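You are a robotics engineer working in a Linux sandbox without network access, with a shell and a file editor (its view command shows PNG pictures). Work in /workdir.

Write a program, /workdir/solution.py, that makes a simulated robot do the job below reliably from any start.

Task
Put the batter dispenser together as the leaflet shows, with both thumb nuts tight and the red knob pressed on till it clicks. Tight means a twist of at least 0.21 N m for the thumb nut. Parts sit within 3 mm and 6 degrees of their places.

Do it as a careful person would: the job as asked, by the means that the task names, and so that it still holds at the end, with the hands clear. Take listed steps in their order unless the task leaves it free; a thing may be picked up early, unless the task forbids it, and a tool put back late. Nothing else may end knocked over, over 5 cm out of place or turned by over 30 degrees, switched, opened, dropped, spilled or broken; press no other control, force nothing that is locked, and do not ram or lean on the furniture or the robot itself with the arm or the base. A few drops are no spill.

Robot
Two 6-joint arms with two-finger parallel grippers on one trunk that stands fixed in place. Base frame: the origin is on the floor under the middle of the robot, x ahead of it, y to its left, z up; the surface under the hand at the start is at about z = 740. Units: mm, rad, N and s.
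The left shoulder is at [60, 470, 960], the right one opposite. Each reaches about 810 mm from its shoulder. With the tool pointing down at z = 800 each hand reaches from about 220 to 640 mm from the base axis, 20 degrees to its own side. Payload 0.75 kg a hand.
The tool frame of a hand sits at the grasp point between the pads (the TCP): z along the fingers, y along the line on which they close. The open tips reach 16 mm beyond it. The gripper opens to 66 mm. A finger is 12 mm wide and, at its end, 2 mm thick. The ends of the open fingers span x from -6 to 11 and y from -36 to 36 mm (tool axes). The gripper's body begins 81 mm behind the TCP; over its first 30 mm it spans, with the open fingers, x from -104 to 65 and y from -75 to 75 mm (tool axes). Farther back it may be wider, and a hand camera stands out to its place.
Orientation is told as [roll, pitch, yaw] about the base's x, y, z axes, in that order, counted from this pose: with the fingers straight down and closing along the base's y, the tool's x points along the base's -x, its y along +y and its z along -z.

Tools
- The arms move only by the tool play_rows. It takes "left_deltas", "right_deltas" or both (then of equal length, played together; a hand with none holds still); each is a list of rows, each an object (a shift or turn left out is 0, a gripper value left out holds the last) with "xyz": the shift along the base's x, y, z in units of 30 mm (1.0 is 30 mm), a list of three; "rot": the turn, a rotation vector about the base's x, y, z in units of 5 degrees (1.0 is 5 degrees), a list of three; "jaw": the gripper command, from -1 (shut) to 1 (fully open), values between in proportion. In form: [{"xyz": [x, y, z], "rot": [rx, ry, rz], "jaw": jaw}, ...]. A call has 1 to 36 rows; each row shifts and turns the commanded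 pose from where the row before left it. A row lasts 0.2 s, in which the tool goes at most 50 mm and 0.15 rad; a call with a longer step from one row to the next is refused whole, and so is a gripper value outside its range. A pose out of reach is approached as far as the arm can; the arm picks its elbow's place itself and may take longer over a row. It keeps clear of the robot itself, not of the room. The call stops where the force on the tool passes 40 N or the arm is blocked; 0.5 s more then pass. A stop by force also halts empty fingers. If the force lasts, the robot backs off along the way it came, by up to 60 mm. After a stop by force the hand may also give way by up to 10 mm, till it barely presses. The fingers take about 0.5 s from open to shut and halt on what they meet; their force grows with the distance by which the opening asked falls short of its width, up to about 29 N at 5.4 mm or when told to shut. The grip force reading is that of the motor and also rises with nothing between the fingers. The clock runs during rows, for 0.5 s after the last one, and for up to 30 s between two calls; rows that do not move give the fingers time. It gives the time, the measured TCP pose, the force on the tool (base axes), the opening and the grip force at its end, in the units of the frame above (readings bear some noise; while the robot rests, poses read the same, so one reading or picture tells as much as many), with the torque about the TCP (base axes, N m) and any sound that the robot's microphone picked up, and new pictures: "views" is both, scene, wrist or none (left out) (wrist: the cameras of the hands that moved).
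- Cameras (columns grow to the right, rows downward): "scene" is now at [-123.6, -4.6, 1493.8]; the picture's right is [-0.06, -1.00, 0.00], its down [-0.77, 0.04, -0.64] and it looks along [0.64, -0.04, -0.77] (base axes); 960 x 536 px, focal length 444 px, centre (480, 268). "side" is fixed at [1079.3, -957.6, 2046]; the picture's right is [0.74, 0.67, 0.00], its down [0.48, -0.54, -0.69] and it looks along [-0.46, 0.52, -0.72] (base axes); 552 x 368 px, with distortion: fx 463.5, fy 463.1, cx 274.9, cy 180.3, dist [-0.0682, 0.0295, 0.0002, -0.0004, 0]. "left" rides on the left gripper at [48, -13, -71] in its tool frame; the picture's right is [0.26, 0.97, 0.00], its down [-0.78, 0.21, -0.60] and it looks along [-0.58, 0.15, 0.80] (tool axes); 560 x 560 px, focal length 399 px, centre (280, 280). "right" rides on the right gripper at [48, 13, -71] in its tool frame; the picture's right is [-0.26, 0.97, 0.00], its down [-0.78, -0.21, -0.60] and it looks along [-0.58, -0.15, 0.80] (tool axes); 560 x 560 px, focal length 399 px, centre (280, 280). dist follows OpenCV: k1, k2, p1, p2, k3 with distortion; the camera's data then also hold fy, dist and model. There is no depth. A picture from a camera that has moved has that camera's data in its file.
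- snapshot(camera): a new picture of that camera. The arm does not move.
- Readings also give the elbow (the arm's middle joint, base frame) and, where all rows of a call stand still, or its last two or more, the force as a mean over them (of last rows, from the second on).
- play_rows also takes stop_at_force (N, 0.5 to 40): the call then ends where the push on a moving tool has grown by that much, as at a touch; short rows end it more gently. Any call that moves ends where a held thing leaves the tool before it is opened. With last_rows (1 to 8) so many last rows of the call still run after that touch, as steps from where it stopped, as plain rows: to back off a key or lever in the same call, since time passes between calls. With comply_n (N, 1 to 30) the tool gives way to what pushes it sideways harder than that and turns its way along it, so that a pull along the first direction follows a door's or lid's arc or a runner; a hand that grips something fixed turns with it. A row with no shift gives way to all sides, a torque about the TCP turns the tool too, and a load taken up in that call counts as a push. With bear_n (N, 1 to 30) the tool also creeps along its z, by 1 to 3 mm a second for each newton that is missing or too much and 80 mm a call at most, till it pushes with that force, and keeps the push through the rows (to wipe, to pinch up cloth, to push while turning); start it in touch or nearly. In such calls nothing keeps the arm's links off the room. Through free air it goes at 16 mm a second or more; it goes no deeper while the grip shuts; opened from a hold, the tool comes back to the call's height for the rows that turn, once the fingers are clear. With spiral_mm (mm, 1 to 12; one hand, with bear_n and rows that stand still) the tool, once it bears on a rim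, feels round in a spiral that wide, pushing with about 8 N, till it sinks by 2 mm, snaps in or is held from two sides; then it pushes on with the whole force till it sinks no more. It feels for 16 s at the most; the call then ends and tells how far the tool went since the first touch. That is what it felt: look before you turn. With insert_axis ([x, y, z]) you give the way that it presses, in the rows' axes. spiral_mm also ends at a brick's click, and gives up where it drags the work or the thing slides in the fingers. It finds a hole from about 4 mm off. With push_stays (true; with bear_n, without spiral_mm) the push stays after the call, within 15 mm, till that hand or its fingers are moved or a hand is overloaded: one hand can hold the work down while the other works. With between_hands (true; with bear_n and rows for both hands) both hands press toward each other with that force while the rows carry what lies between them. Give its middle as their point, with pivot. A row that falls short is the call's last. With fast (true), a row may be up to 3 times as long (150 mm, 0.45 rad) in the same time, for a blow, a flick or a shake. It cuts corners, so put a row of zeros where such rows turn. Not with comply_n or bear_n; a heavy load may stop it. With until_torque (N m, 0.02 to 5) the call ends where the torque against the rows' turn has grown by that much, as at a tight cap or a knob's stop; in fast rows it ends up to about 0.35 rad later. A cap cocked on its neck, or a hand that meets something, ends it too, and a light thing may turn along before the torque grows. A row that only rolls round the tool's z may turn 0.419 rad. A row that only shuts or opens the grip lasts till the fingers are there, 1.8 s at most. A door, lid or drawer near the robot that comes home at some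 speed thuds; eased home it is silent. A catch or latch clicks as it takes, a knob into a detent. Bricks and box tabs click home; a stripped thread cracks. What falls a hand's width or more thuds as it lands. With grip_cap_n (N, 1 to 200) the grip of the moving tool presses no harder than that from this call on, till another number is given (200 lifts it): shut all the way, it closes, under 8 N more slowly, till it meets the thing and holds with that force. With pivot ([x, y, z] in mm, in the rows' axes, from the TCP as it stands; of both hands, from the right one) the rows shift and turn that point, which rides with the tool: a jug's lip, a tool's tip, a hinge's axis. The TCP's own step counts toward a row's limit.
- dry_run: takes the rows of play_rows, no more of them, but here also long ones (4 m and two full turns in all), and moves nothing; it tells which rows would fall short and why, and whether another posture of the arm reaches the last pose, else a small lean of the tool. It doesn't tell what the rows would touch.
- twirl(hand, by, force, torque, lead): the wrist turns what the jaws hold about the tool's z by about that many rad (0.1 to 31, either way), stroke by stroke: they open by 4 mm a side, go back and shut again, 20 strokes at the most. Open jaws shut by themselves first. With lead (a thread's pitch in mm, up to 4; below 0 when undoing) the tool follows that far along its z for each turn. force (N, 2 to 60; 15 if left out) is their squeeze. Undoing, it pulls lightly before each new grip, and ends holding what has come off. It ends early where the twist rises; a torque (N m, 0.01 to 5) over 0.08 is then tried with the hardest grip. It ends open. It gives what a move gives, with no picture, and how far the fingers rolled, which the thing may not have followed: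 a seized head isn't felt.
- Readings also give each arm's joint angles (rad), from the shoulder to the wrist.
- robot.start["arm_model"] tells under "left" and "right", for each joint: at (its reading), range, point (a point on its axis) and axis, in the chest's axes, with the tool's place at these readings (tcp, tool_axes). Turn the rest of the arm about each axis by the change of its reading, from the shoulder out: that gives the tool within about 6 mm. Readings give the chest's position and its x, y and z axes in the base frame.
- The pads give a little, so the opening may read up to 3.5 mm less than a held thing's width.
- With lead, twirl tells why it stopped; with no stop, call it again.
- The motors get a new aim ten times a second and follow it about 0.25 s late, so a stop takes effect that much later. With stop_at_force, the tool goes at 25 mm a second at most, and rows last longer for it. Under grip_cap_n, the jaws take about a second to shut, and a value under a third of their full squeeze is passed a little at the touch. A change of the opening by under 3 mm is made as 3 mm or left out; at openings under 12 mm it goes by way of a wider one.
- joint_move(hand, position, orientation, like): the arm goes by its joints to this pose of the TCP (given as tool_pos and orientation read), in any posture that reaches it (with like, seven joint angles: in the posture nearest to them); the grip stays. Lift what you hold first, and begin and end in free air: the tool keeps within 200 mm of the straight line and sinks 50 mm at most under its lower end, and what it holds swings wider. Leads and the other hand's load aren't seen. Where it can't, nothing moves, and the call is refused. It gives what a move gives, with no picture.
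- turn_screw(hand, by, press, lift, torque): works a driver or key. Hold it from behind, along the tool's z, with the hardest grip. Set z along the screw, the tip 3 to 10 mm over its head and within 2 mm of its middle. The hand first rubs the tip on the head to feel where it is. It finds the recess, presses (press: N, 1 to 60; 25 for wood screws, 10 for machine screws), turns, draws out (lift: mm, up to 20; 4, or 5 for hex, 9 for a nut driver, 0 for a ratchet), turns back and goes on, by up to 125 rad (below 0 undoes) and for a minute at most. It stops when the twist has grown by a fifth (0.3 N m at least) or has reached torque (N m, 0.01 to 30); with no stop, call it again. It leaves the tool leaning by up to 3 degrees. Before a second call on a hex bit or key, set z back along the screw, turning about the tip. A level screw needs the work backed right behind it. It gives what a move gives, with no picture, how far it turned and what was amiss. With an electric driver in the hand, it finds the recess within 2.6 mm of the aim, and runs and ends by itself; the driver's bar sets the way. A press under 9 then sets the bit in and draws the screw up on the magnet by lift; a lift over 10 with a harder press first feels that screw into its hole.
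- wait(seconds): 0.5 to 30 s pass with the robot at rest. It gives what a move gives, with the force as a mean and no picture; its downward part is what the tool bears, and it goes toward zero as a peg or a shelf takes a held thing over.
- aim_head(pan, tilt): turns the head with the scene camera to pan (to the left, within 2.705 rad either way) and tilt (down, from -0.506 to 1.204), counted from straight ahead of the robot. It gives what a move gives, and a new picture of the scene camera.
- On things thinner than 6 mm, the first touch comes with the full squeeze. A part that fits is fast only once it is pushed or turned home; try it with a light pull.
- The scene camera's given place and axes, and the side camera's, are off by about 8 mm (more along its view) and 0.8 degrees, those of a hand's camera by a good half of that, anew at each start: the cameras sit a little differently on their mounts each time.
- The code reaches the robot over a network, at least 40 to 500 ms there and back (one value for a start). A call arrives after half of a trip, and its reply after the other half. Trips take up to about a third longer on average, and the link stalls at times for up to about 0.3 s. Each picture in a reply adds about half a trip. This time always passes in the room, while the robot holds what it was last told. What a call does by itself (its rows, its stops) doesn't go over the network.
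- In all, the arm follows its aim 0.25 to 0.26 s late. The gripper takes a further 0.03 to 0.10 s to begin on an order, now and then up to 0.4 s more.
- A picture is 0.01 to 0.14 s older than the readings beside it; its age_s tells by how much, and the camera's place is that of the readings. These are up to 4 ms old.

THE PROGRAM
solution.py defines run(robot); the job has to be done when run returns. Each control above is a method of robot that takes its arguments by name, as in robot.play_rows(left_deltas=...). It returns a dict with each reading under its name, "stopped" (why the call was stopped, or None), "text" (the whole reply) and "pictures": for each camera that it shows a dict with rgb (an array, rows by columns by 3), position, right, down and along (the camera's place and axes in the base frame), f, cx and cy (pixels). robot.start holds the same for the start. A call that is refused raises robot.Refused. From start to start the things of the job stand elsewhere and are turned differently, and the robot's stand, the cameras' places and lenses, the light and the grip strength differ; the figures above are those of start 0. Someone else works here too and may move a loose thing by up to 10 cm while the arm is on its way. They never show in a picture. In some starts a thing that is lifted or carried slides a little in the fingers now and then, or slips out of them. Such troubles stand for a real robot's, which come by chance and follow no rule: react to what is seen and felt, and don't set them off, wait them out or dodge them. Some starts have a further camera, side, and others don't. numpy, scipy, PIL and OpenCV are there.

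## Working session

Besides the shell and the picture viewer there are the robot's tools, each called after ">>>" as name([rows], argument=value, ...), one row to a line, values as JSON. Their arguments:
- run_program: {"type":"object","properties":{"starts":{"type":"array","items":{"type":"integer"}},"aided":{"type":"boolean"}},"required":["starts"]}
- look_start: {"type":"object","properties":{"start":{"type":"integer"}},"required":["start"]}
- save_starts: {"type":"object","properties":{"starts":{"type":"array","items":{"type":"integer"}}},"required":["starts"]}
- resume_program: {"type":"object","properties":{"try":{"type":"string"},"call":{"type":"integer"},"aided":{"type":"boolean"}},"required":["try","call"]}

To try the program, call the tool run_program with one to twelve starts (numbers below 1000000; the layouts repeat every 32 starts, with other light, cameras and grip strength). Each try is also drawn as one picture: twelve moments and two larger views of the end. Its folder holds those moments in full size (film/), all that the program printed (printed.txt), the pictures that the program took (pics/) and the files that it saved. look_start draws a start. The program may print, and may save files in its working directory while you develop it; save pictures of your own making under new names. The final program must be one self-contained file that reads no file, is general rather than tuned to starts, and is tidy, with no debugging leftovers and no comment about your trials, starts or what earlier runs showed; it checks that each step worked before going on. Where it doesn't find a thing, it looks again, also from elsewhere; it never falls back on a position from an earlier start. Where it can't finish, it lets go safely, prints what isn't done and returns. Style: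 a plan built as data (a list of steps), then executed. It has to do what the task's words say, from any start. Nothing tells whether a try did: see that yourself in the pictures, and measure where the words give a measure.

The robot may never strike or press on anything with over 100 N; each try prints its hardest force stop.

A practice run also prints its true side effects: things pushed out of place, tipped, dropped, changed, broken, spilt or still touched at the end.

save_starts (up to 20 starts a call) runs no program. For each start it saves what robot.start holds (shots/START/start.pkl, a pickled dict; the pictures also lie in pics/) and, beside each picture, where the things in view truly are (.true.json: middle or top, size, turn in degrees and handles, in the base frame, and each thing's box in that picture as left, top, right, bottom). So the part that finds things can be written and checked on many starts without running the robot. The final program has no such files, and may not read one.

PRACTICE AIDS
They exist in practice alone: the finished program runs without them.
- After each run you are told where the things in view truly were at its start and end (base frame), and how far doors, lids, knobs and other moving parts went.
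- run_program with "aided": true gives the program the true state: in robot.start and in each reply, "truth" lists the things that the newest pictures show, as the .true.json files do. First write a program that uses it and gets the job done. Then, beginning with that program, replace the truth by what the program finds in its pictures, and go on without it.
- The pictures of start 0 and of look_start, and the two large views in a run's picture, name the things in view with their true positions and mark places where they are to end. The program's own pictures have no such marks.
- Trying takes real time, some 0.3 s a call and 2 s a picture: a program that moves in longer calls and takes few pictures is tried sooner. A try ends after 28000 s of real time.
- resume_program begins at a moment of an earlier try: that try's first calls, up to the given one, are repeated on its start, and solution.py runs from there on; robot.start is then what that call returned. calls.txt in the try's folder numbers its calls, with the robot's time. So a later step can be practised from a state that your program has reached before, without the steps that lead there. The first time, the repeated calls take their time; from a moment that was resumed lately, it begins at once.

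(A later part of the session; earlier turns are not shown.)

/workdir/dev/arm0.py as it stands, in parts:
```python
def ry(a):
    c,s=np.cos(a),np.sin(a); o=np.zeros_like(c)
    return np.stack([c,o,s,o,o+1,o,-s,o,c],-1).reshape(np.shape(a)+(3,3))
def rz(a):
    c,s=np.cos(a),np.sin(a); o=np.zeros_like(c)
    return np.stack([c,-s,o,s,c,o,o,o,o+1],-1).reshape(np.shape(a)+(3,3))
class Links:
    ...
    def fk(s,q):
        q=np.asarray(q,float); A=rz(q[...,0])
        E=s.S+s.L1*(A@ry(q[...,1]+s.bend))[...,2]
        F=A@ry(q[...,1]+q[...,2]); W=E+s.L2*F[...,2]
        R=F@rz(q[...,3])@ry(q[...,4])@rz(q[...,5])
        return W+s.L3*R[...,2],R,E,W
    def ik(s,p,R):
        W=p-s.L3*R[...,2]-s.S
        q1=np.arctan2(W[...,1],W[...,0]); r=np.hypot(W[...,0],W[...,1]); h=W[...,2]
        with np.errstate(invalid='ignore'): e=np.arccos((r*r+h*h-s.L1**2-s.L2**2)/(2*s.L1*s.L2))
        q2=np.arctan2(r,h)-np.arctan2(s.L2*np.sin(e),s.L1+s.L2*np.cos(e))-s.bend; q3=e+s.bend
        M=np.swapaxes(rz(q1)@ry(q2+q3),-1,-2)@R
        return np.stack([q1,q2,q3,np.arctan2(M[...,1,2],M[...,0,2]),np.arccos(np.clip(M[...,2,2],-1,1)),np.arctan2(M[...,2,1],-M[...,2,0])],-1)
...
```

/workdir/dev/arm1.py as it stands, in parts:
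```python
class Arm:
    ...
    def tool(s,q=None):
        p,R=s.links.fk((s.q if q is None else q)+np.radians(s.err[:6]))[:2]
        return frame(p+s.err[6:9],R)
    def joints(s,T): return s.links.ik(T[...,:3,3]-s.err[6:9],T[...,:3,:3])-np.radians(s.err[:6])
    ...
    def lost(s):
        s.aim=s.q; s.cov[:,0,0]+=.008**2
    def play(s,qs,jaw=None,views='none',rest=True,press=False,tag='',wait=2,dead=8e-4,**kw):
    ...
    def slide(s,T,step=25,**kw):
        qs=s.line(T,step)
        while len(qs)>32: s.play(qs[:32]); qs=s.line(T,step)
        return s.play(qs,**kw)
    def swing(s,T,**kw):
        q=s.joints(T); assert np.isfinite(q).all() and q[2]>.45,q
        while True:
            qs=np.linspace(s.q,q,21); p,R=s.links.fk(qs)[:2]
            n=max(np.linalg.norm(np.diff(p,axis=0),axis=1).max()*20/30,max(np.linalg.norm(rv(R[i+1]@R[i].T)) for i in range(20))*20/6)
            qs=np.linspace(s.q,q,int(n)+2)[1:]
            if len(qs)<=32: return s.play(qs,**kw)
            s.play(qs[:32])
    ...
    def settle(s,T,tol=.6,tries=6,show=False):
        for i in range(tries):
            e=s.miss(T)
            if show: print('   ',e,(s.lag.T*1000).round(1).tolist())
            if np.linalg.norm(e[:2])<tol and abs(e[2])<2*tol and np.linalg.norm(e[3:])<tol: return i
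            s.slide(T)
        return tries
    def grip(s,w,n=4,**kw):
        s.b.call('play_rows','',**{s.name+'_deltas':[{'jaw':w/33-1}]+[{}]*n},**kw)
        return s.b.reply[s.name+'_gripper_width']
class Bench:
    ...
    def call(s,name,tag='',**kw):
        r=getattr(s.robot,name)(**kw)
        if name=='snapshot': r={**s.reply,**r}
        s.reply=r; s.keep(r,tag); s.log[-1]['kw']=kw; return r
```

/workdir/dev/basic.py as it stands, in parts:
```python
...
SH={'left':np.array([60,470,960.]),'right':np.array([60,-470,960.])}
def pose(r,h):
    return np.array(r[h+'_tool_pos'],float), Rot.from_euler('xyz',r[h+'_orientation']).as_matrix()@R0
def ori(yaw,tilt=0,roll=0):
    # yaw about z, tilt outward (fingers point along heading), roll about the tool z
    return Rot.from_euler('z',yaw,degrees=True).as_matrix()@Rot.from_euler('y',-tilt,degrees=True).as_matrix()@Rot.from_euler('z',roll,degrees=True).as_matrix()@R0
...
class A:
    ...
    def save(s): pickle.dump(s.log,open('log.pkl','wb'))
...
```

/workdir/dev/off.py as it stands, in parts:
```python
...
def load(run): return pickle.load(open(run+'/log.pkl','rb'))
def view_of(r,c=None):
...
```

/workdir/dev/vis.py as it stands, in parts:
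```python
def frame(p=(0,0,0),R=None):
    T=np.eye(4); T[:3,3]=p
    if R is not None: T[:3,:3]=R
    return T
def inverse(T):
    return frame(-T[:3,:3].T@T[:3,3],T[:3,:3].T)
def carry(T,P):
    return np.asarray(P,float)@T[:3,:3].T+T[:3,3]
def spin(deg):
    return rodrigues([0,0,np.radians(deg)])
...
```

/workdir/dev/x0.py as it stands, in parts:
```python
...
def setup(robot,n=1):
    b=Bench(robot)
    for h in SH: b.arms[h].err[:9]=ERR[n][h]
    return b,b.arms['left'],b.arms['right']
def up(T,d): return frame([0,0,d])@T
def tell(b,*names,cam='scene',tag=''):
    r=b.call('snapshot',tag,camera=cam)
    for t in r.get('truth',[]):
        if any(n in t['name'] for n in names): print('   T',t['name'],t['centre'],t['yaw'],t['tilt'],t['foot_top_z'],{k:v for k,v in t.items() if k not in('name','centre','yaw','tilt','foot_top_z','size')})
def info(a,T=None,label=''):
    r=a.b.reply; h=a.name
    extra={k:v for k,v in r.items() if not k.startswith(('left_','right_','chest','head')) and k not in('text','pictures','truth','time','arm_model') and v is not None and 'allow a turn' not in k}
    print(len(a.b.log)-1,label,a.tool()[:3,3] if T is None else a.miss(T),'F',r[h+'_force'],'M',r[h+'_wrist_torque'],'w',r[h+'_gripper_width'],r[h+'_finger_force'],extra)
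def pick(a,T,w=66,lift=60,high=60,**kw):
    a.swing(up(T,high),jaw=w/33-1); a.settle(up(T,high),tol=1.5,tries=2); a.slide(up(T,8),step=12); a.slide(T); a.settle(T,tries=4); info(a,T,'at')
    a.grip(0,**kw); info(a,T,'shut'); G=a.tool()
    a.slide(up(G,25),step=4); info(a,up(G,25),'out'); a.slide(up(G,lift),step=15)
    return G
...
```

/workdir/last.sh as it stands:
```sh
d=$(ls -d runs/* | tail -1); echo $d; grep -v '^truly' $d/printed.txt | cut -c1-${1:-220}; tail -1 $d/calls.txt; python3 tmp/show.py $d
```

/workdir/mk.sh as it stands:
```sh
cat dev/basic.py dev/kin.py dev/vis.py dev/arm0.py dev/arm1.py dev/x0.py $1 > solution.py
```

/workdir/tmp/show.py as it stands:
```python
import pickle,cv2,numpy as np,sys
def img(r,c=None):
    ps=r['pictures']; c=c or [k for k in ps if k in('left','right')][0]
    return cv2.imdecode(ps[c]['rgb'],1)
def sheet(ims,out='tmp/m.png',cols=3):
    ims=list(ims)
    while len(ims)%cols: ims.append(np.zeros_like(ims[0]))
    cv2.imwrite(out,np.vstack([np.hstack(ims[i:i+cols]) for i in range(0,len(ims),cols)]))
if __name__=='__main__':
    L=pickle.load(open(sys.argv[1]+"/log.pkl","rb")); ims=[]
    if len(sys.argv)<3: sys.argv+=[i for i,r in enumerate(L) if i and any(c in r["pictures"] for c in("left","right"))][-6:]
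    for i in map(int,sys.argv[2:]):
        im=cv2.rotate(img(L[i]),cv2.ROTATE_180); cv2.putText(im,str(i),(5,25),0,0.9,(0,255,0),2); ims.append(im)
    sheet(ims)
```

```bash
cd /workdir && cat > dev/e12.py <<'E'
def run(robot):
    b,L,R=setup(robot)
    B=frame([423.3,-20.35,740],spin(-87.4))
    try:
        G=pick(L,frame([335,147,748+19],ori(-50,0)),w=50,high=60,lift=190,grip_cap_n=200); tell(b,'nut',cam='left')
        T=frame(carry(B,[-78,0,177+19]),ori(-50,0)); L.slide(up(T,15)); L.settle(up(T,8)); tell(b,'nut',cam='left')
        R.swing(frame([360,-60,930],ori(55,45))); tell(b,'nut',cam='right')
        for d in([0,0],[1,0],[0,1],[-1,0],[0,-1],[2,0],[0,0]):
            U=frame(d+[0])@T
            L.slide(up(U,6),step=6); L.slide(up(U,3)); L.settle(up(U,3),tol=.5)
            L.slide(up(U,-7),step=1.5,press=True); info(L,T,f'down {d}')
        tell(b,'nut',cam='right'); print('calls',len(b.log)-1)
        for k in range(3):
            r=b.call('twirl',hand='left',by=6.3,force=10,torque=.1,lead=1.5); L.lost(); info(L,T,'twirl'); tell(b,'nut','base',cam='right')
    finally: b.save()
E
sh mk.sh dev/e12.py
```

```text
(no output)
```

>>> resume_program(try="013_start1", call=94, aided=true)

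```text
start 1: the program ran to its end; ended at 336 s after 73 calls; force stops 0; side effects: none; picture: runs/017_start1/film.png
truly, at the start (base frame, mm): dispenser base middle [423.0, -20.0, 759.0], turned -88.0 degrees; drip catcher middle [309.0, 282.0, 758.0], turned 113.0 degrees; square post middle [530.0, -195.0, 829.0], turned -90.0 degrees; square post middle [530.0, -270.0, 829.0], turned -90.0 degrees; batter funnel middle [505.0, 185.0, 800.0], turned -90.0 degrees; valve rod middle [435.0, -270.0, 815.0], turned -90.0 degrees; coil spring middle [456.0, -226.0, 763.0], turned -14.0 degrees; portion ring middle [540.0, -151.0, 757.0], turned -80.0 degrees; bridge bar middle [311.0, -28.0, 754.0], turned -92.0 degrees; thumb nut middle [255.0, -57.0, 748.0], turned -75.0 degrees; thumb nut middle [335.0, 147.0, 756.0], turned 78.0 degrees; lift knob middle [254.0, -176.0, 751.0], turned 4.0 degrees
truly, at the end (base frame, mm): dispenser base middle [423.0, -20.0, 759.0], turned -87.0 degrees; drip catcher middle [421.0, -23.0, 770.0], turned 100.0 degrees; square post middle [427.0, -98.0, 836.0], turned -87.0 degrees; square post middle [420.0, 58.0, 835.0], turned -87.0 degrees; batter funnel middle [505.0, 185.0, 800.0], turned -90.0 degrees; valve rod middle [435.0, -270.0, 815.0], turned -90.0 degrees; coil spring middle [456.0, -226.0, 763.0], turned -14.0 degrees; portion ring middle [540.0, -151.0, 757.0], turned -80.0 degrees; bridge bar middle [311.0, -28.0, 754.0], turned -92.0 degrees; thumb nut middle [255.0, -57.0, 748.0], turned -75.0 degrees; thumb nut middle [420.0, 58.0, 921.0], turned -107.0 degrees; lift knob middle [254.0, -176.0, 751.0], turned 4.0 degrees; batter dispenser leaflet middle [691.0, -25.0,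 873.0], turned -90.0 degrees; number ball middle [315.0, 365.0, 762.0], turned -90.0 degrees; number ball middle [370.0, 392.0, 762.0], turned -90.0 degrees; upper globe half middle [510.0, 405.0, 785.0], turned -90.0 degrees
55.0, -57.0, 748.0] -75.0 0 [740.0, 757.0] {}
   T thumb nut [337.0, 145.0, 945.0] 79.0 0 [937.0, 954.0] {}
   T thumb nut [255.0, -57.0, 748.0] -75.0 0 [740.0, 757.0] {}
   T thumb nut [419.0, 59.0, 934.0] 79.0 1 [925.0, 943.0] {}
   T thumb nut [255.0, -57.0, 748.0] -75.0 0 [740.0, 757.0] {}
   T thumb nut [419.0, 58.0, 935.0] 79.0 0 [926.0, 944.0] {}
23 down [0, 0] [ 1.16 -0.54 -2.29 -0.36 -0.3   0.08] F [7.6, -8.8, 2.4] M [0.16, 0.0, 0.02] w 26.5 25.3 {}
32 down [1, 0] [ 1.89 -0.94 -3.56 -0.48 -0.26  0.03] F [11.5, -12.6, 6.2] M [0.08, 0.27, -0.02] w 26.2 25.1 {}
36 down [0, 1] [ 0.06  0.63 -3.7  -0.36 -0.29  0.16] F [11.4, -13.1, 4.8] M [0.15, 0.19, 0.03] w 26.2 24.7 {}
44 down [-1, 0] [-0.56  0.23 -3.73 -0.24 -0.19 -0.08] F [-5.0, 6.4, -3.0] M [-0.26, -0.15, 0.0] w 26.2 24.9 {}
48 down [0, -1] [ 1.06 -1.66 -3.45 -0.49 -0.42 -0.03] F [3.0, -3.3, 0.0] M [-0.12, -0.19, -0.09] w 26.2 24.9 {}
57 down [2, 0] [ 2.29 -0.53 -3.57 -0.4  -0.35 -0.03] F [8.9, -12.2, 2.6] M [0.03, 0.2, -0.04] w 26.2 24.2 {}
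66 down [0, 0] [ 0.66  0.65 -3.66 -0.12 -0.23 -0.04] F [9.0, -9.0, 4.5] M [0.13, -0.01, 0.01] w 26.2 25.3 {}
   T thumb nut [255.0, -57.0, 748.0] -75.0 0 [740.0, 757.0] {}
   T thumb nut [420.0, 58.0, 921.0] 83.0 0 [913.0, 930.0] {}
calls 67
68 twirl [  -4.05    2.38   39.27    0.62   -0.63 -129.89] F [-5.5, 6.1, -4.0] M [-0.07, -0.26, 0.03] w 66.0 0.0 {'stopped': 'the force on the tool changed by as much as was asked; the commanded pose is now the measured one', 'fingers rolled': 3.334, 'strokes': 3}
   T dispenser base [423.0, -20.0, 759.0] -87.0 0 [740.0, 778.0] {}
   T thumb nut [255.0, -57.0, 748.0] -75.0 0 [740.0, 757.0] {}
   T thumb nut [420.0, 58.0, 921.0] -107.0 0 [912.0, 929.0] {}
70 twirl [  -3.84    2.47   38.13    0.52   -0.9  -129.92] F [5.8, -6.8, 1.5] M [0.23, 0.02, 0.06] w 0.0 12.0 {'stopped': 'the jaws are shut, and hold nothing', 'fingers rolled': 0.0, 'strokes': 0}
   T dispenser base [423.0, -20.0, 759.0] -87.0 0 [740.0, 778.0] {}
   T thumb nut [255.0, -57.0, 748.0] -75.0 0 [740.0, 757.0] {}
   T thumb nut [420.0, 58.0, 921.0] -107.0 0 [912.0, 929.0] {}
72 twirl [  -3.84    2.57   38.33    0.53   -0.9  -129.92] F [5.2, -6.2, 1.6] M [0.16, 0.03, 0.0] w 0.0 11.6 {'stopped': 'the jaws are shut, and hold nothing', 'fingers rolled': 0.0, 'strokes': 0}
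   T dispenser base [423.0, -20.0, 759.0] -87.0 0 [740.0, 778.0] {}
   T thumb nut [255.0, -57.0, 748.0] -75.0 0 [740.0, 757.0] {}
   T thumb nut [420.0, 58.0, 921.0] -107.0 0 [912.0, 929.0] {}
```

```bash
cd /workdir && sh last.sh 400 | head -24
```

```text
runs/017_start1
6 at [ 0.53 -0.05  0.34 -0.04 -0.17  0.04] F [2.5, -1.7, 0.4] M [0.11, 0.16, 0.09] w 50.0 0.0 {}
7 shut [ 0.53 -0.05  0.34 -0.04 -0.17  0.04] F [-0.5, 0.2, -0.3] M [-0.17, -0.12, 0.02] w 26.5 24.6 {}
8 out [-0.6   0.04  0.72  0.04  0.12 -0.21] F [2.7, -4.2, -2.8] M [0.16, 0.05, -0.05] w 26.5 24.6 {}
   T thumb nut [255.0, -57.0, 748.0] -75.0 0 [740.0, 757.0] {}
   T thumb nut [337.0, 145.0, 945.0] 79.0 0 [937.0, 954.0] {}
   T thumb nut [255.0, -57.0, 748.0] -75.0 0 [740.0, 757.0] {}
   T thumb nut [419.0, 59.0, 934.0] 79.0 1 [925.0, 943.0] {}
   T thumb nut [255.0, -57.0, 748.0] -75.0 0 [740.0, 757.0] {}
   T thumb nut [419.0, 58.0, 935.0] 79.0 0 [926.0, 944.0] {}
23 down [0, 0] [ 1.16 -0.54 -2.29 -0.36 -0.3   0.08] F [7.6, -8.8, 2.4] M [0.16, 0.0, 0.02] w 26.5 25.3 {}
32 down [1, 0] [ 1.89 -0.94 -3.56 -0.48 -0.26  0.03] F [11.5, -12.6, 6.2] M [0.08, 0.27, -0.02] w 26.2 25.1 {}
36 down [0, 1] [ 0.06  0.63 -3.7  -0.36 -0.29  0.16] F [11.4, -13.1, 4.8] M [0.15, 0.19, 0.03] w 26.2 24.7 {}
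44 down [-1, 0] [-0.56  0.23 -3.73 -0.24 -0.19 -0.08] F [-5.0, 6.4, -3.0] M [-0.26, -0.15, 0.0] w 26.2 24.9 {}
48 down [0, -1] [ 1.06 -1.66 -3.45 -0.49 -0.42 -0.03] F [3.0, -3.3, 0.0] M [-0.12, -0.19, -0.09] w 26.2 24.9 {}
57 down [2, 0] [ 2.29 -0.53 -3.57 -0.4  -0.35 -0.03] F [8.9, -12.2, 2.6] M [0.03, 0.2, -0.04] w 26.2 24.2 {}
66 down [0, 0] [ 0.66  0.65 -3.66 -0.12 -0.23 -0.04] F [9.0, -9.0, 4.5] M [0.13, -0.01, 0.01] w 26.2 25.3 {}
   T thumb nut [255.0, -57.0, 748.0] -75.0 0 [740.0, 757.0] {}
   T thumb nut [420.0, 58.0, 921.0] 83.0 0 [913.0, 930.0] {}
calls 67
68 twirl [  -4.05    2.38   39.27    0.62   -0.63 -129.89] F [-5.5, 6.1, -4.0] M [-0.07, -0.26, 0.03] w 66.0 0.0 {'stopped': 'the force on the tool changed by as much as was asked; the commanded pose is now the measured one', 'fingers rolled': 3.334, 'strokes': 3}
   T dispenser base [423.0, -20.0, 759.0] -87.0 0 [740.0, 778.0] {}
   T thumb nut [255.0, -57.0, 748.0] -75.0 0 [740.0, 757.0] {}
   T thumb nut [420.0, 58.0, 921.0] -107.0 0 [912.0, 929.0] {}
```

View /workdir/tmp/m.png

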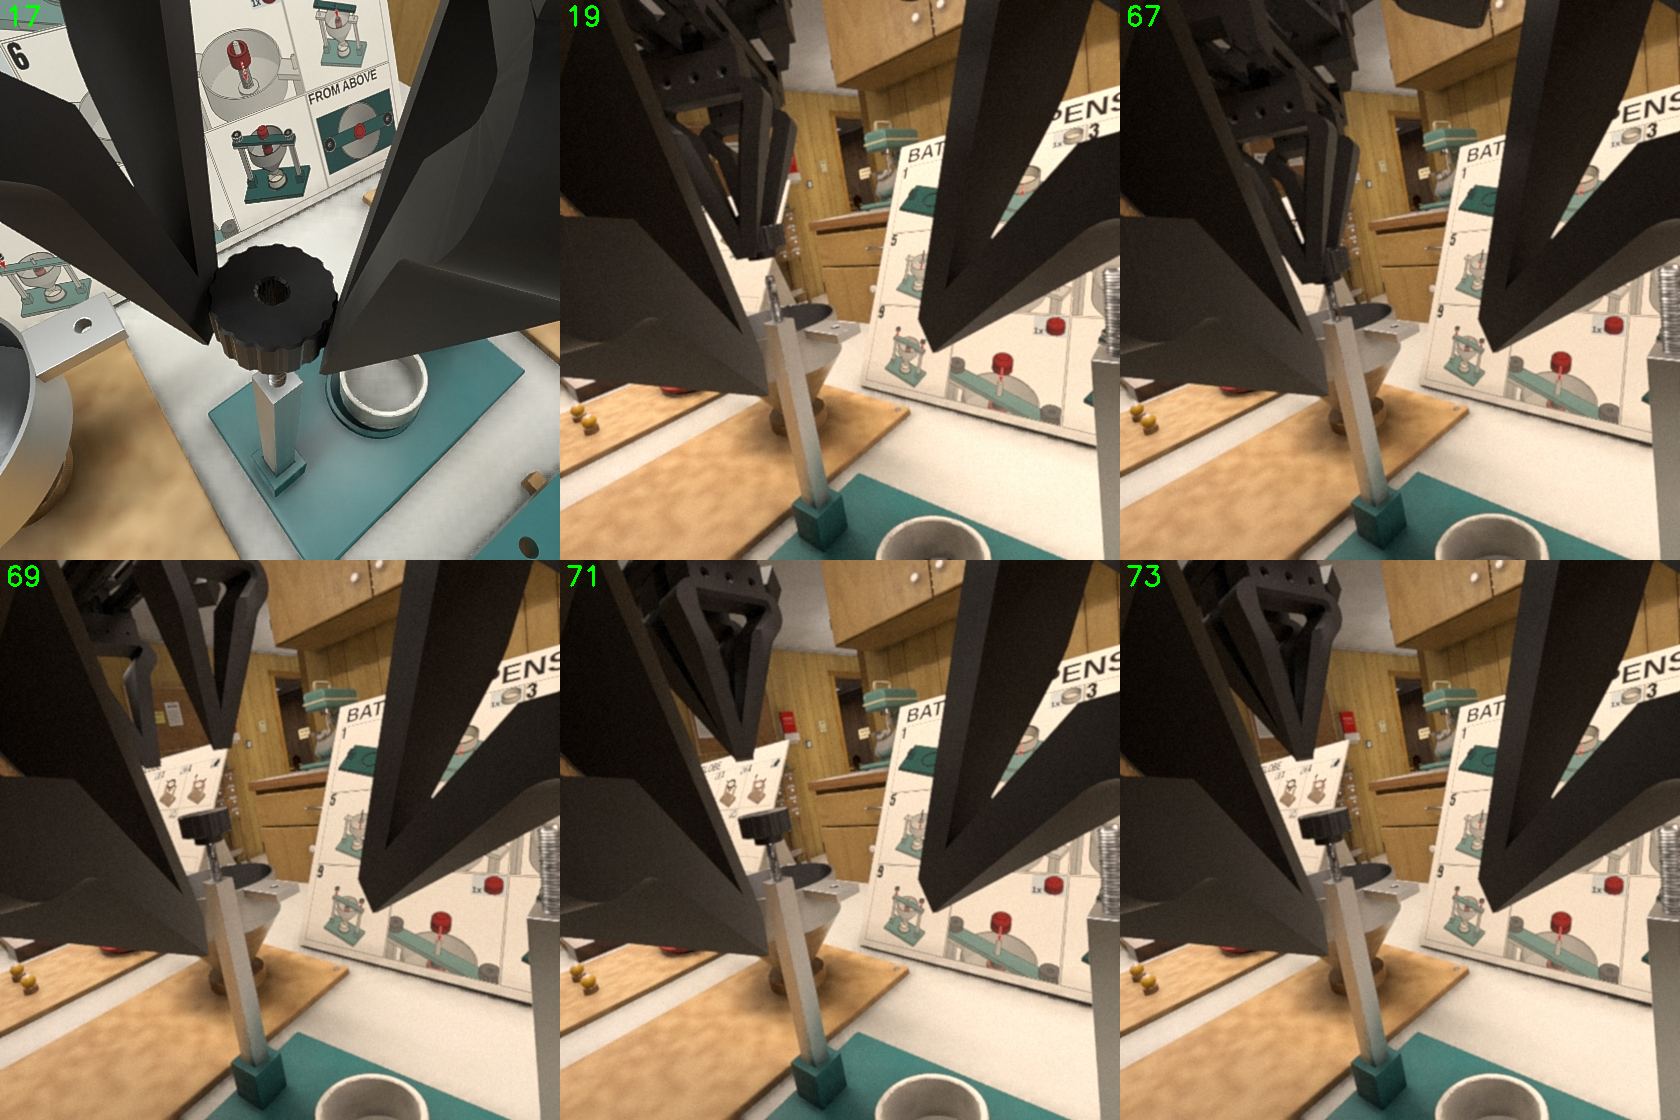

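```bash
cd /workdir && cat >> dev/x0.py <<'E'
def arc(a,P,h0,h1,tilt,tip=9,dz=0,step=7):
    n=int(abs(h1-h0)/step)+1
    return [a.joints(frame(np.add(P,[0,0,dz*t]),ori(h0+(h1-h0)*t,tilt))@frame([0,0,-tip])) for t in np.arange(1,n+1)/n]
E
cat > dev/e13.py <<'E'
def run(robot):
    b,L,R=setup(robot)
    B=frame([423.3,-20.35,740],spin(-87.4))
    try:
        L.grip(44); P=carry(B,[-78,0,173+11]); h0,h1,tilt=1,-99,25
        G=lambda h:frame(P,ori(h,tilt))@frame([0,0,-9])
        L.slide(up(L.tool(),10)); L.swing(up(G(h0),10)); L.slide(G(h0)); 
        for k in range(60):
            L.settle(G(h0),tol=.8,tries=2); L.grip(0,n=2)
            r=L.play(arc(L,P,h0,h1,tilt,dz=-.4),until_torque=.25,press=True); info(L,G(h1),f'turn {k}'); stop=r['stopped']
            L.grip(44,n=2)
            if k%6==5 or stop:
                t=[t for t in b.call('snapshot',camera='right')['truth'] if t['centre'][0]>400 and('nut' in t['name'] or 'base' in t['name'])]
                print([(x['centre'],x['yaw'],x['tilt']) for x in t]); P[2]=t[-1]['centre'][2]+2.5
            if stop: break
            L.play(arc(L,P,h1,h0,tilt))
    finally: b.save()
E
sh mk.sh dev/e13.py
```

```text
(no output)
```

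>>> resume_program(try="017_start1", call=161, aided=true)

```text
start 1: the program ran to its end; ended at 582 s after 126 calls; force stops 0; side effects: none; picture: runs/018_start1/film.png
truly, at the start (base frame, mm): dispenser base middle [423.0, -20.0, 759.0], turned -88.0 degrees; drip catcher middle [309.0, 282.0, 758.0], turned 113.0 degrees; square post middle [530.0, -195.0, 829.0], turned -90.0 degrees; square post middle [530.0, -270.0, 829.0], turned -90.0 degrees; batter funnel middle [505.0, 185.0, 800.0], turned -90.0 degrees; valve rod middle [435.0, -270.0, 815.0], turned -90.0 degrees; coil spring middle [456.0, -226.0, 763.0], turned -14.0 degrees; portion ring middle [540.0, -151.0, 757.0], turned -80.0 degrees; bridge bar middle [311.0, -28.0, 754.0], turned -92.0 degrees; thumb nut middle [255.0, -57.0, 748.0], turned -75.0 degrees; thumb nut middle [335.0, 147.0, 756.0], turned 78.0 degrees; lift knob middle [254.0, -176.0, 751.0], turned 4.0 degrees
truly, at the end (base frame, mm): dispenser base middle [423.0, -20.0, 759.0], turned -88.0 degrees; drip catcher middle [421.0, -23.0, 770.0], turned 100.0 degrees; square post middle [427.0, -98.0, 836.0], turned -88.0 degrees; square post middle [420.0, 57.0, 835.0], turned -88.0 degrees; batter funnel middle [505.0, 185.0, 800.0], turned -90.0 degrees; valve rod middle [435.0, -270.0, 815.0], turned -90.0 degrees; coil spring middle [456.0, -226.0, 763.0], turned -14.0 degrees; portion ring middle [540.0, -151.0, 757.0], turned -80.0 degrees; bridge bar middle [311.0, -28.0, 754.0], turned -92.0 degrees; thumb nut middle [255.0, -57.0, 748.0], turned -75.0 degrees; thumb nut middle [420.0, 57.0, 915.0], turned 86.0 degrees; lift knob middle [254.0, -176.0, 751.0], turned 4.0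 degrees; batter dispenser leaflet middle [691.0, -25.0, 873.0], turned -90.0 degrees; number ball middle [315.0, 365.0, 762.0], turned -90.0 degrees; number ball middle [370.0, 392.0, 762.0], turned -90.0 degrees; upper globe half middle [510.0, 405.0, 785.0], turned -90.0 degrees
3  0.72] F [0.1, 0.1, 0.2] M [0.11, -0.09, -0.02] w 26.5 25.5 {}
[([423.0, -20.0, 759.0], -88.0, 0), ([420.0, 57.0, 920.0], -146.0, 0)]
39 turn 6 [ 4.41  1.25  2.02 -1.4   0.77  0.64] F [6.5, -5.2, 1.8] M [0.23, 0.07, -0.1] w 27.0 25.2 {}
43 turn 7 [ 3.66  1.89  2.32 -1.61  0.82  0.51] F [-5.9, 4.3, 0.1] M [-0.3, -0.25, 0.12] w 26.8 25.3 {}
49 turn 8 [ 3.56  1.68  2.61 -1.65  0.87  0.31] F [2.5, -2.4, -0.8] M [0.18, -0.02, -0.09] w 26.2 24.9 {}
54 turn 9 [ 3.44 -0.63  1.67 -1.68  0.85  0.73] F [3.8, -3.9, 0.0] M [0.18, -0.03, -0.06] w 26.5 24.6 {}
58 turn 10 [ 3.81  0.2   1.43 -1.86  1.1   0.39] F [-5.9, 5.3, 0.1] M [-0.04, -0.37, 0.1] w 27.0 24.9 {}
63 turn 11 [ 4.55  2.11  3.65 -1.67  0.89  0.76] F [2.5, -2.0, 0.8] M [0.12, 0.01, -0.07] w 26.5 24.6 {}
[([423.0, -20.0, 759.0], -88.0, 0), ([420.0, 57.0, 918.0], -16.0, 0)]
70 turn 12 [ 3.65  2.44  1.81 -1.66  0.83  0.81] F [-1.6, 2.6, -0.1] M [0.13, -0.07, -0.02] w 26.5 25.0 {}
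75 turn 13 [ 3.28  1.18  2.8  -1.59  0.98  0.56] F [0.3, -0.4, 0.4] M [0.01, -0.07, -0.02] w 26.8 24.9 {}
79 turn 14 [ 3.56 -0.34  2.63 -1.61  1.    0.67] F [4.5, -2.6, 1.0] M [0.12, -0.04, -0.05] w 27.0 25.0 {}
83 turn 15 [ 3.51 -0.7   3.44 -1.97  1.17  0.37] F [-5.1, 4.0, 0.8] M [-0.25, -0.07, 0.03] w 26.2 25.1 {}
89 turn 16 [ 3.25  0.15  3.11 -1.6   0.87  0.26] F [0.5, 0.5, -0.1] M [0.15, -0.02, -0.11] w 26.5 25.0 {}
93 turn 17 [ 3.55  0.36  2.62 -1.5   0.88  0.66] F [2.0, -1.2, -0.3] M [0.11, -0.12, -0.03] w 27.0 25.0 {}
[([423.0, -20.0, 759.0], -88.0, 0), ([420.0, 57.0, 916.0], 113.0, 0)]
100 turn 18 [ 2.8   0.67  2.59 -1.54  0.75  0.27] F [-0.5, 0.1, 1.3] M [0.1, -0.07, -0.07] w 26.5 24.8 {}
106 turn 19 [ 3.87  1.5   1.55 -1.61  1.07  0.3 ] F [-7.6, 7.0, 0.2] M [-0.01, -0.17, 0.06] w 26.2 25.2 {}
112 turn 20 [ 3.53  0.89  1.97 -1.58  0.8   0.13] F [2.6, -2.3, -1.1] M [0.11, -0.05, -0.03] w 26.8 24.7 {}
118 turn 21 [ 2.63  1.19  2.97 -1.58  1.37  1.09] F [-3.5, 3.4, 1.5] M [-0.05, 0.0, 0.14] w 26.8 24.7 {}
STOP stopped in row 4 (left hand): the torque grew by the amount asked; the commanded pose is now the measured one []
124 turn 22 [-3.47 -0.04 -0.48 -0.82  1.42 79.87] F [-4.3, 6.9, 0.0] M [-0.31, -0.09, -0.06] w 26.2 25.3 {'stopped': 'stopped in row 4 (left hand): the torque grew by the amount asked; the commanded pose is now the measured one', 'stopped in row 4 (left hand)': 'the torque grew by the amount asked; the commanded pose is now the measured one'}
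[([423.0, -20.0, 759.0], -88.0, 0), ([420.0, 57.0, 915.0], 86.0, 0)]
```

```bash
cd /workdir && sh last.sh 250 | head -40
```

```text
runs/018_start1
7 turn 0 [ 4.18  2.36  3.43 -1.51  0.71  0.42] F [-1.6, 1.1, 0.0] M [0.0, -0.16, 0.06] w 26.5 25.0 {}
13 turn 1 [ 3.8   2.74  1.19 -1.29  0.87  0.88] F [-5.9, 4.5, 0.1] M [-0.14, -0.41, 0.15] w 26.2 25.3 {}
18 turn 2 [ 4.06  0.13  1.86 -1.43  0.85  1.  ] F [-0.5, -0.2, -0.4] M [0.11, -0.13, -0.04] w 26.8 25.4 {}
22 turn 3 [ 3.57  1.32  1.92 -1.35  0.88  0.75] F [0.4, -0.4, -0.2] M [0.11, -0.19, 0.04] w 27.0 24.5 {}
26 turn 4 [ 4.13  1.48  1.84 -1.62  0.83  0.61] F [2.7, -2.4, 0.0] M [0.09, -0.07, -0.02] w 26.5 25.3 {}
32 turn 5 [ 3.72  1.07  0.95 -1.52  0.73  0.72] F [0.1, 0.1, 0.2] M [0.11, -0.09, -0.02] w 26.5 25.5 {}
[([423.0, -20.0, 759.0], -88.0, 0), ([420.0, 57.0, 920.0], -146.0, 0)]
39 turn 6 [ 4.41  1.25  2.02 -1.4   0.77  0.64] F [6.5, -5.2, 1.8] M [0.23, 0.07, -0.1] w 27.0 25.2 {}
43 turn 7 [ 3.66  1.89  2.32 -1.61  0.82  0.51] F [-5.9, 4.3, 0.1] M [-0.3, -0.25, 0.12] w 26.8 25.3 {}
49 turn 8 [ 3.56  1.68  2.61 -1.65  0.87  0.31] F [2.5, -2.4, -0.8] M [0.18, -0.02, -0.09] w 26.2 24.9 {}
54 turn 9 [ 3.44 -0.63  1.67 -1.68  0.85  0.73] F [3.8, -3.9, 0.0] M [0.18, -0.03, -0.06] w 26.5 24.6 {}
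58 turn 10 [ 3.81  0.2   1.43 -1.86  1.1   0.39] F [-5.9, 5.3, 0.1] M [-0.04, -0.37, 0.1] w 27.0 24.9 {}
63 turn 11 [ 4.55  2.11  3.65 -1.67  0.89  0.76] F [2.5, -2.0, 0.8] M [0.12, 0.01, -0.07] w 26.5 24.6 {}
[([423.0, -20.0, 759.0], -88.0, 0), ([420.0, 57.0, 918.0], -16.0, 0)]
70 turn 12 [ 3.65  2.44  1.81 -1.66  0.83  0.81] F [-1.6, 2.6, -0.1] M [0.13, -0.07, -0.02] w 26.5 25.0 {}
75 turn 13 [ 3.28  1.18  2.8  -1.59  0.98  0.56] F [0.3, -0.4, 0.4] M [0.01, -0.07, -0.02] w 26.8 24.9 {}
79 turn 14 [ 3.56 -0.34  2.63 -1.61  1.    0.67] F [4.5, -2.6, 1.0] M [0.12, -0.04, -0.05] w 27.0 25.0 {}
83 turn 15 [ 3.51 -0.7   3.44 -1.97  1.17  0.37] F [-5.1, 4.0, 0.8] M [-0.25, -0.07, 0.03] w 26.2 25.1 {}
89 turn 16 [ 3.25  0.15  3.11 -1.6   0.87  0.26] F [0.5, 0.5, -0.1] M [0.15, -0.02, -0.11] w 26.5 25.0 {}
93 turn 17 [ 3.55  0.36  2.62 -1.5   0.88  0.66] F [2.0, -1.2, -0.3] M [0.11, -0.12, -0.03] w 27.0 25.0 {}
[([423.0, -20.0, 759.0], -88.0, 0), ([420.0, 57.0, 916.0], 113.0, 0)]
100 turn 18 [ 2.8   0.67  2.59 -1.54  0.75  0.27] F [-0.5, 0.1, 1.3] M [0.1, -0.07, -0.07] w 26.5 24.8 {}
106 turn 19 [ 3.87  1.5   1.55 -1.61  1.07  0.3 ] F [-7.6, 7.0, 0.2] M [-0.01, -0.17, 0.06] w 26.2 25.2 {}
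112 turn 20 [ 3.53  0.89  1.97 -1.58  0.8   0.13] F [2.6, -2.3, -1.1] M [0.11, -0.05, -0.03] w 26.8 24.7 {}
118 turn 21 [ 2.63  1.19  2.97 -1.58  1.37  1.09] F [-3.5, 3.4, 1.5] M [-0.05, 0.0, 0.14] w 26.8 24.7 {}
STOP stopped in row 4 (left hand): the torque grew by the amount asked; the commanded pose is now the measured one []
124 turn 22 [-3.47 -0.04 -0.48 -0.82  1.42 79.87] F [-4.3, 6.9, 0.0] M [-0.31, -0.09, -0.06] w 26.2 25.3 {'stopped': 'stopped in row 4 (left hand): the torque grew by the amount asked; the commanded pose is now the measured one', 'stopped in row 4 (l
[([423.0, -20.0, 759.0], -88.0, 0), ([420.0, 57.0, 915.0], 86.0, 0)]
287 581.5 s snapshot
```

```bash
cd /workdir && cat > tmp/s1.py <<'E'
exec(open('dev/off.py').read()); exec(open('dev/arm0.py').read())
AM=pickle.load(open('tmp/arm_model.pkl','rb'))
def chain(K,q):
    p,R,E,W=K.fk(q); A=rz(q[0]); F=A@ry(q[1]+q[2]); G=F@rz(q[3])
    ax=np.array([[0,0,1],A[:,1],A[:,1],F[:,2],G[:,1],R[:,2]]); pt=np.array([K.S,K.S,E,W,W,W])
    J=np.vstack([np.cross(ax,p-pt).T,ax.T])
    lev=lambda v:np.cross(ax,v)[:,2]*-1
    return p,R,J,np.array([lev((E-K.S)/K.L1),lev(F[:,2]),lev(R[:,2]),lev(R[:,0])]).T
for run in('006_start1','006_start22'):
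  L=load('runs/'+run)
  for h in SH:
    K=Links(L[0],h); X=[];Y=[];prev=L[0]['aim'][h]; J_=[]
    for r in L[1:]:
        a=r['aim'][h]; d=a-prev; prev=a
        if abs(d).max()<.02 or r['stopped'] or 'out of reach' in r['text']: continue
        q=K.ik(*pose(r,h)); p,R,J,lev=chain(K,q); Ji=np.linalg.inv(J)
        for j in range(6):
            if abs(d[j])<.04: continue
            x=np.zeros(6+6+24); x[:3]=Ji[j,:3]; x[3:6]=Ji[j,3:]@R/1000; x[6+j]=np.sign(d[j])/1000
            use={0:[],1:[0,1,2],2:[1,2],3:[2,3],4:[2,3],5:[3]}[j]
            for k in use: x[12+4*j+k]=lev[j,k]/1000
            X.append(x); Y.append(a[j]-q[j]); J_.append(j)
    X=np.array(X);Y=np.array(Y);J_=np.array(J_)
    w=np.linalg.solve(X.T@X/.002**2+np.eye(36)/30**2,X.T@Y/.002**2); e=(Y-X@w)*1000
    print(run,h,len(Y),'off',w[:6],'band',w[6:12],'\n   sag',[w[12+4*j:16+4*j][w[12+4*j:16+4*j]!=0].round(1).tolist() for j in range(6)],'rms',np.array([e[J_==j].std() for j in range(6)]),'raw',np.array([1000*Y[J_==j].std() for j in range(6)]))
E
python3 tmp/s1.py
```

```text
006_start1 left 234 off [  1.33  -1.45 -10.9  -21.88  10.28   1.51] band [ 1.64 13.11  5.35  2.14  3.05  3.52] 
   sag [[], [-17.6, -9.6, -5.0], [-4.9, -0.8], [-13.7, -1.7], [-2.3, -1.2], [-34.6]] rms [2.86 5.13 6.28 2.71 4.04 3.13] raw [ 3.1  15.55 28.16  8.96 23.01 10.54]
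006_start1 right 241 off [-1.72 -0.77 -6.25  5.79 23.28  0.15] band [ 0.82 13.8   7.53  0.89  5.07  3.27] 
   sag [[], [-25.5, -2.5, -1.5], [-9.7, 0.3], [-13.9, 3.5], [-4.0, 3.0], [42.7]] rms [3.93 3.77 5.87 3.3  3.77 4.38] raw [ 7.09 12.25 13.26 13.99 11.66 11.69]
006_start22 left 232 off [ -0.86   0.89  -6.43 -10.37  10.65   0.45] band [ 1.06 12.97  6.8   2.14  3.8   3.13] 
   sag [[], [-21.2, -3.5, 1.7], [-8.9, -12.3], [-8.5, -2.0], [11.5, 0.1], [-16.8]] rms [3.49 4.28 4.58 3.27 4.07 4.53] raw [ 4.56 11.89 12.15  8.19 11.18  7.29]
006_start22 right 248 off [ 0.11 -0.92 -8.35 17.33 11.76  2.22] band [ 1.4  14.42  7.85  2.05  1.41  2.77] 
   sag [[], [-18.4, -9.6, 2.8], [-5.0, -3.0], [-16.3, 0.3], [-9.6, 1.3], [5.6]] rms [3.04 4.49 6.02 2.62 4.61 4.25] raw [ 5.97 14.12 15.26 11.36 15.31 11.25]
```

```bash
cd /workdir && cat > tmp/sfm1.py <<'E'
exec(open('dev/off.py').read()); exec(open('dev/arm0.py').read())
import sys
run=sys.argv[1]; L=load('runs/'+run)
for h in SH:
    vs=[view_of(r,h) for r in L if h in r['pictures'] and r['tag']!='jaw']
    print(h,len(vs)); sift=cv2.SIFT_create(contrastThreshold=.025); t=time.time()
    print([len(sift.detect(cv2.cvtColor(v.rgb,cv2.COLOR_RGB2GRAY),v.free)) for v in vs],time.time()-t)
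    K=Links(L[0],h)
    print(np.array([inverse(v.tool)@v.told for v in vs]).std(0)[:3].round(4)); print((inverse(vs[3].tool)@vs[3].told).round(4).tolist())
    print({k:v for k,v in vs[3].r['pictures'][h].items() if k!='rgb'}, vs[3].r[h+'_tool_pos'])
E
python3 tmp/sfm1.py 006_start22; python3 - <<'E'
import cv2,numpy as np,glob
ims=[]
for s in range(0,32,2):
    f=glob.glob(f'/workdir/shots/{s}/pics/*left.png')[0]; ims.append(cv2.resize(cv2.rotate(cv2.imread(f),cv2.ROTATE_180),(400,400),interpolation=cv2.INTER_AREA))
cv2.imwrite('/workdir/tmp/m.png',np.vstack([np.hstack(ims[i:i+4]) for i in range(0,16,4)]))
E
```

```text
left 43
[874, 841, 852, 1048, 793, 1076, 1510, 1030, 1021, 1284, 708, 1416, 1239, 1140, 1114, 815, 567, 462, 344, 1266, 849, 847, 1474, 1019, 609, 809, 783, 446, 493, 489, 509, 517, 356, 654, 544, 489, 584, 1106, 438, 473, 392, 511, 659] 1.840662956237793
[[0.   0.   0.   0.32]
 [0.   0.   0.   0.62]
 [0.   0.   0.   0.2 ]]
[[0.2579, -0.7747, -0.5773, 48.8785], [0.9662, 0.2072, 0.1536, -11.8284], [0.0006, -0.5974, 0.802, -71.5506], [0.0, 0.0, 0.0, 1.0]]
{'position': array([ 317.7,   -1.7, 1019.1]), 'right': array([-0.31,  0.95,  0.02]), 'down': array([0.77, 0.24, 0.6 ]), 'along': array([ 0.56,  0.21, -0.8 ]), 'f': 399.0, 'cx': 280.0, 'cy': 280.0, 'age_s': 0.08} [365.2, 14.6, 947.5]
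right 43
[488, 436, 996, 550, 646, 583, 586, 569, 786, 630, 653, 859, 791, 792, 446, 910, 464, 952, 614, 489, 555, 817, 632, 546, 395, 465, 550, 751, 324, 660, 649, 281, 277, 385, 212, 755, 400, 376, 177, 608, 498, 193, 303] 1.2142386436462402
[[0.   0.   0.   0.22]
 [0.   0.   0.   0.35]
 [0.   0.   0.   0.14]]
[[-0.2538, -0.776, -0.5775, 48.6133], [0.9673, -0.2024, -0.153, 12.552], [0.0018, -0.5974, 0.8019, -71.2692], [0.0, 0.0, 0.0, 1.0]]
{'position': array([ 226.3, -216. , 1073. ]), 'right': array([-0.25,  0.97,  0.01]), 'down': array([0.78, 0.19, 0.59]), 'along': array([ 0.57,  0.15, -0.8 ]), 'f': 399.0, 'cx': 280.0, 'cy': 280.0, 'age_s': 0.099} [274.4, -202.8, 1001.5]
```

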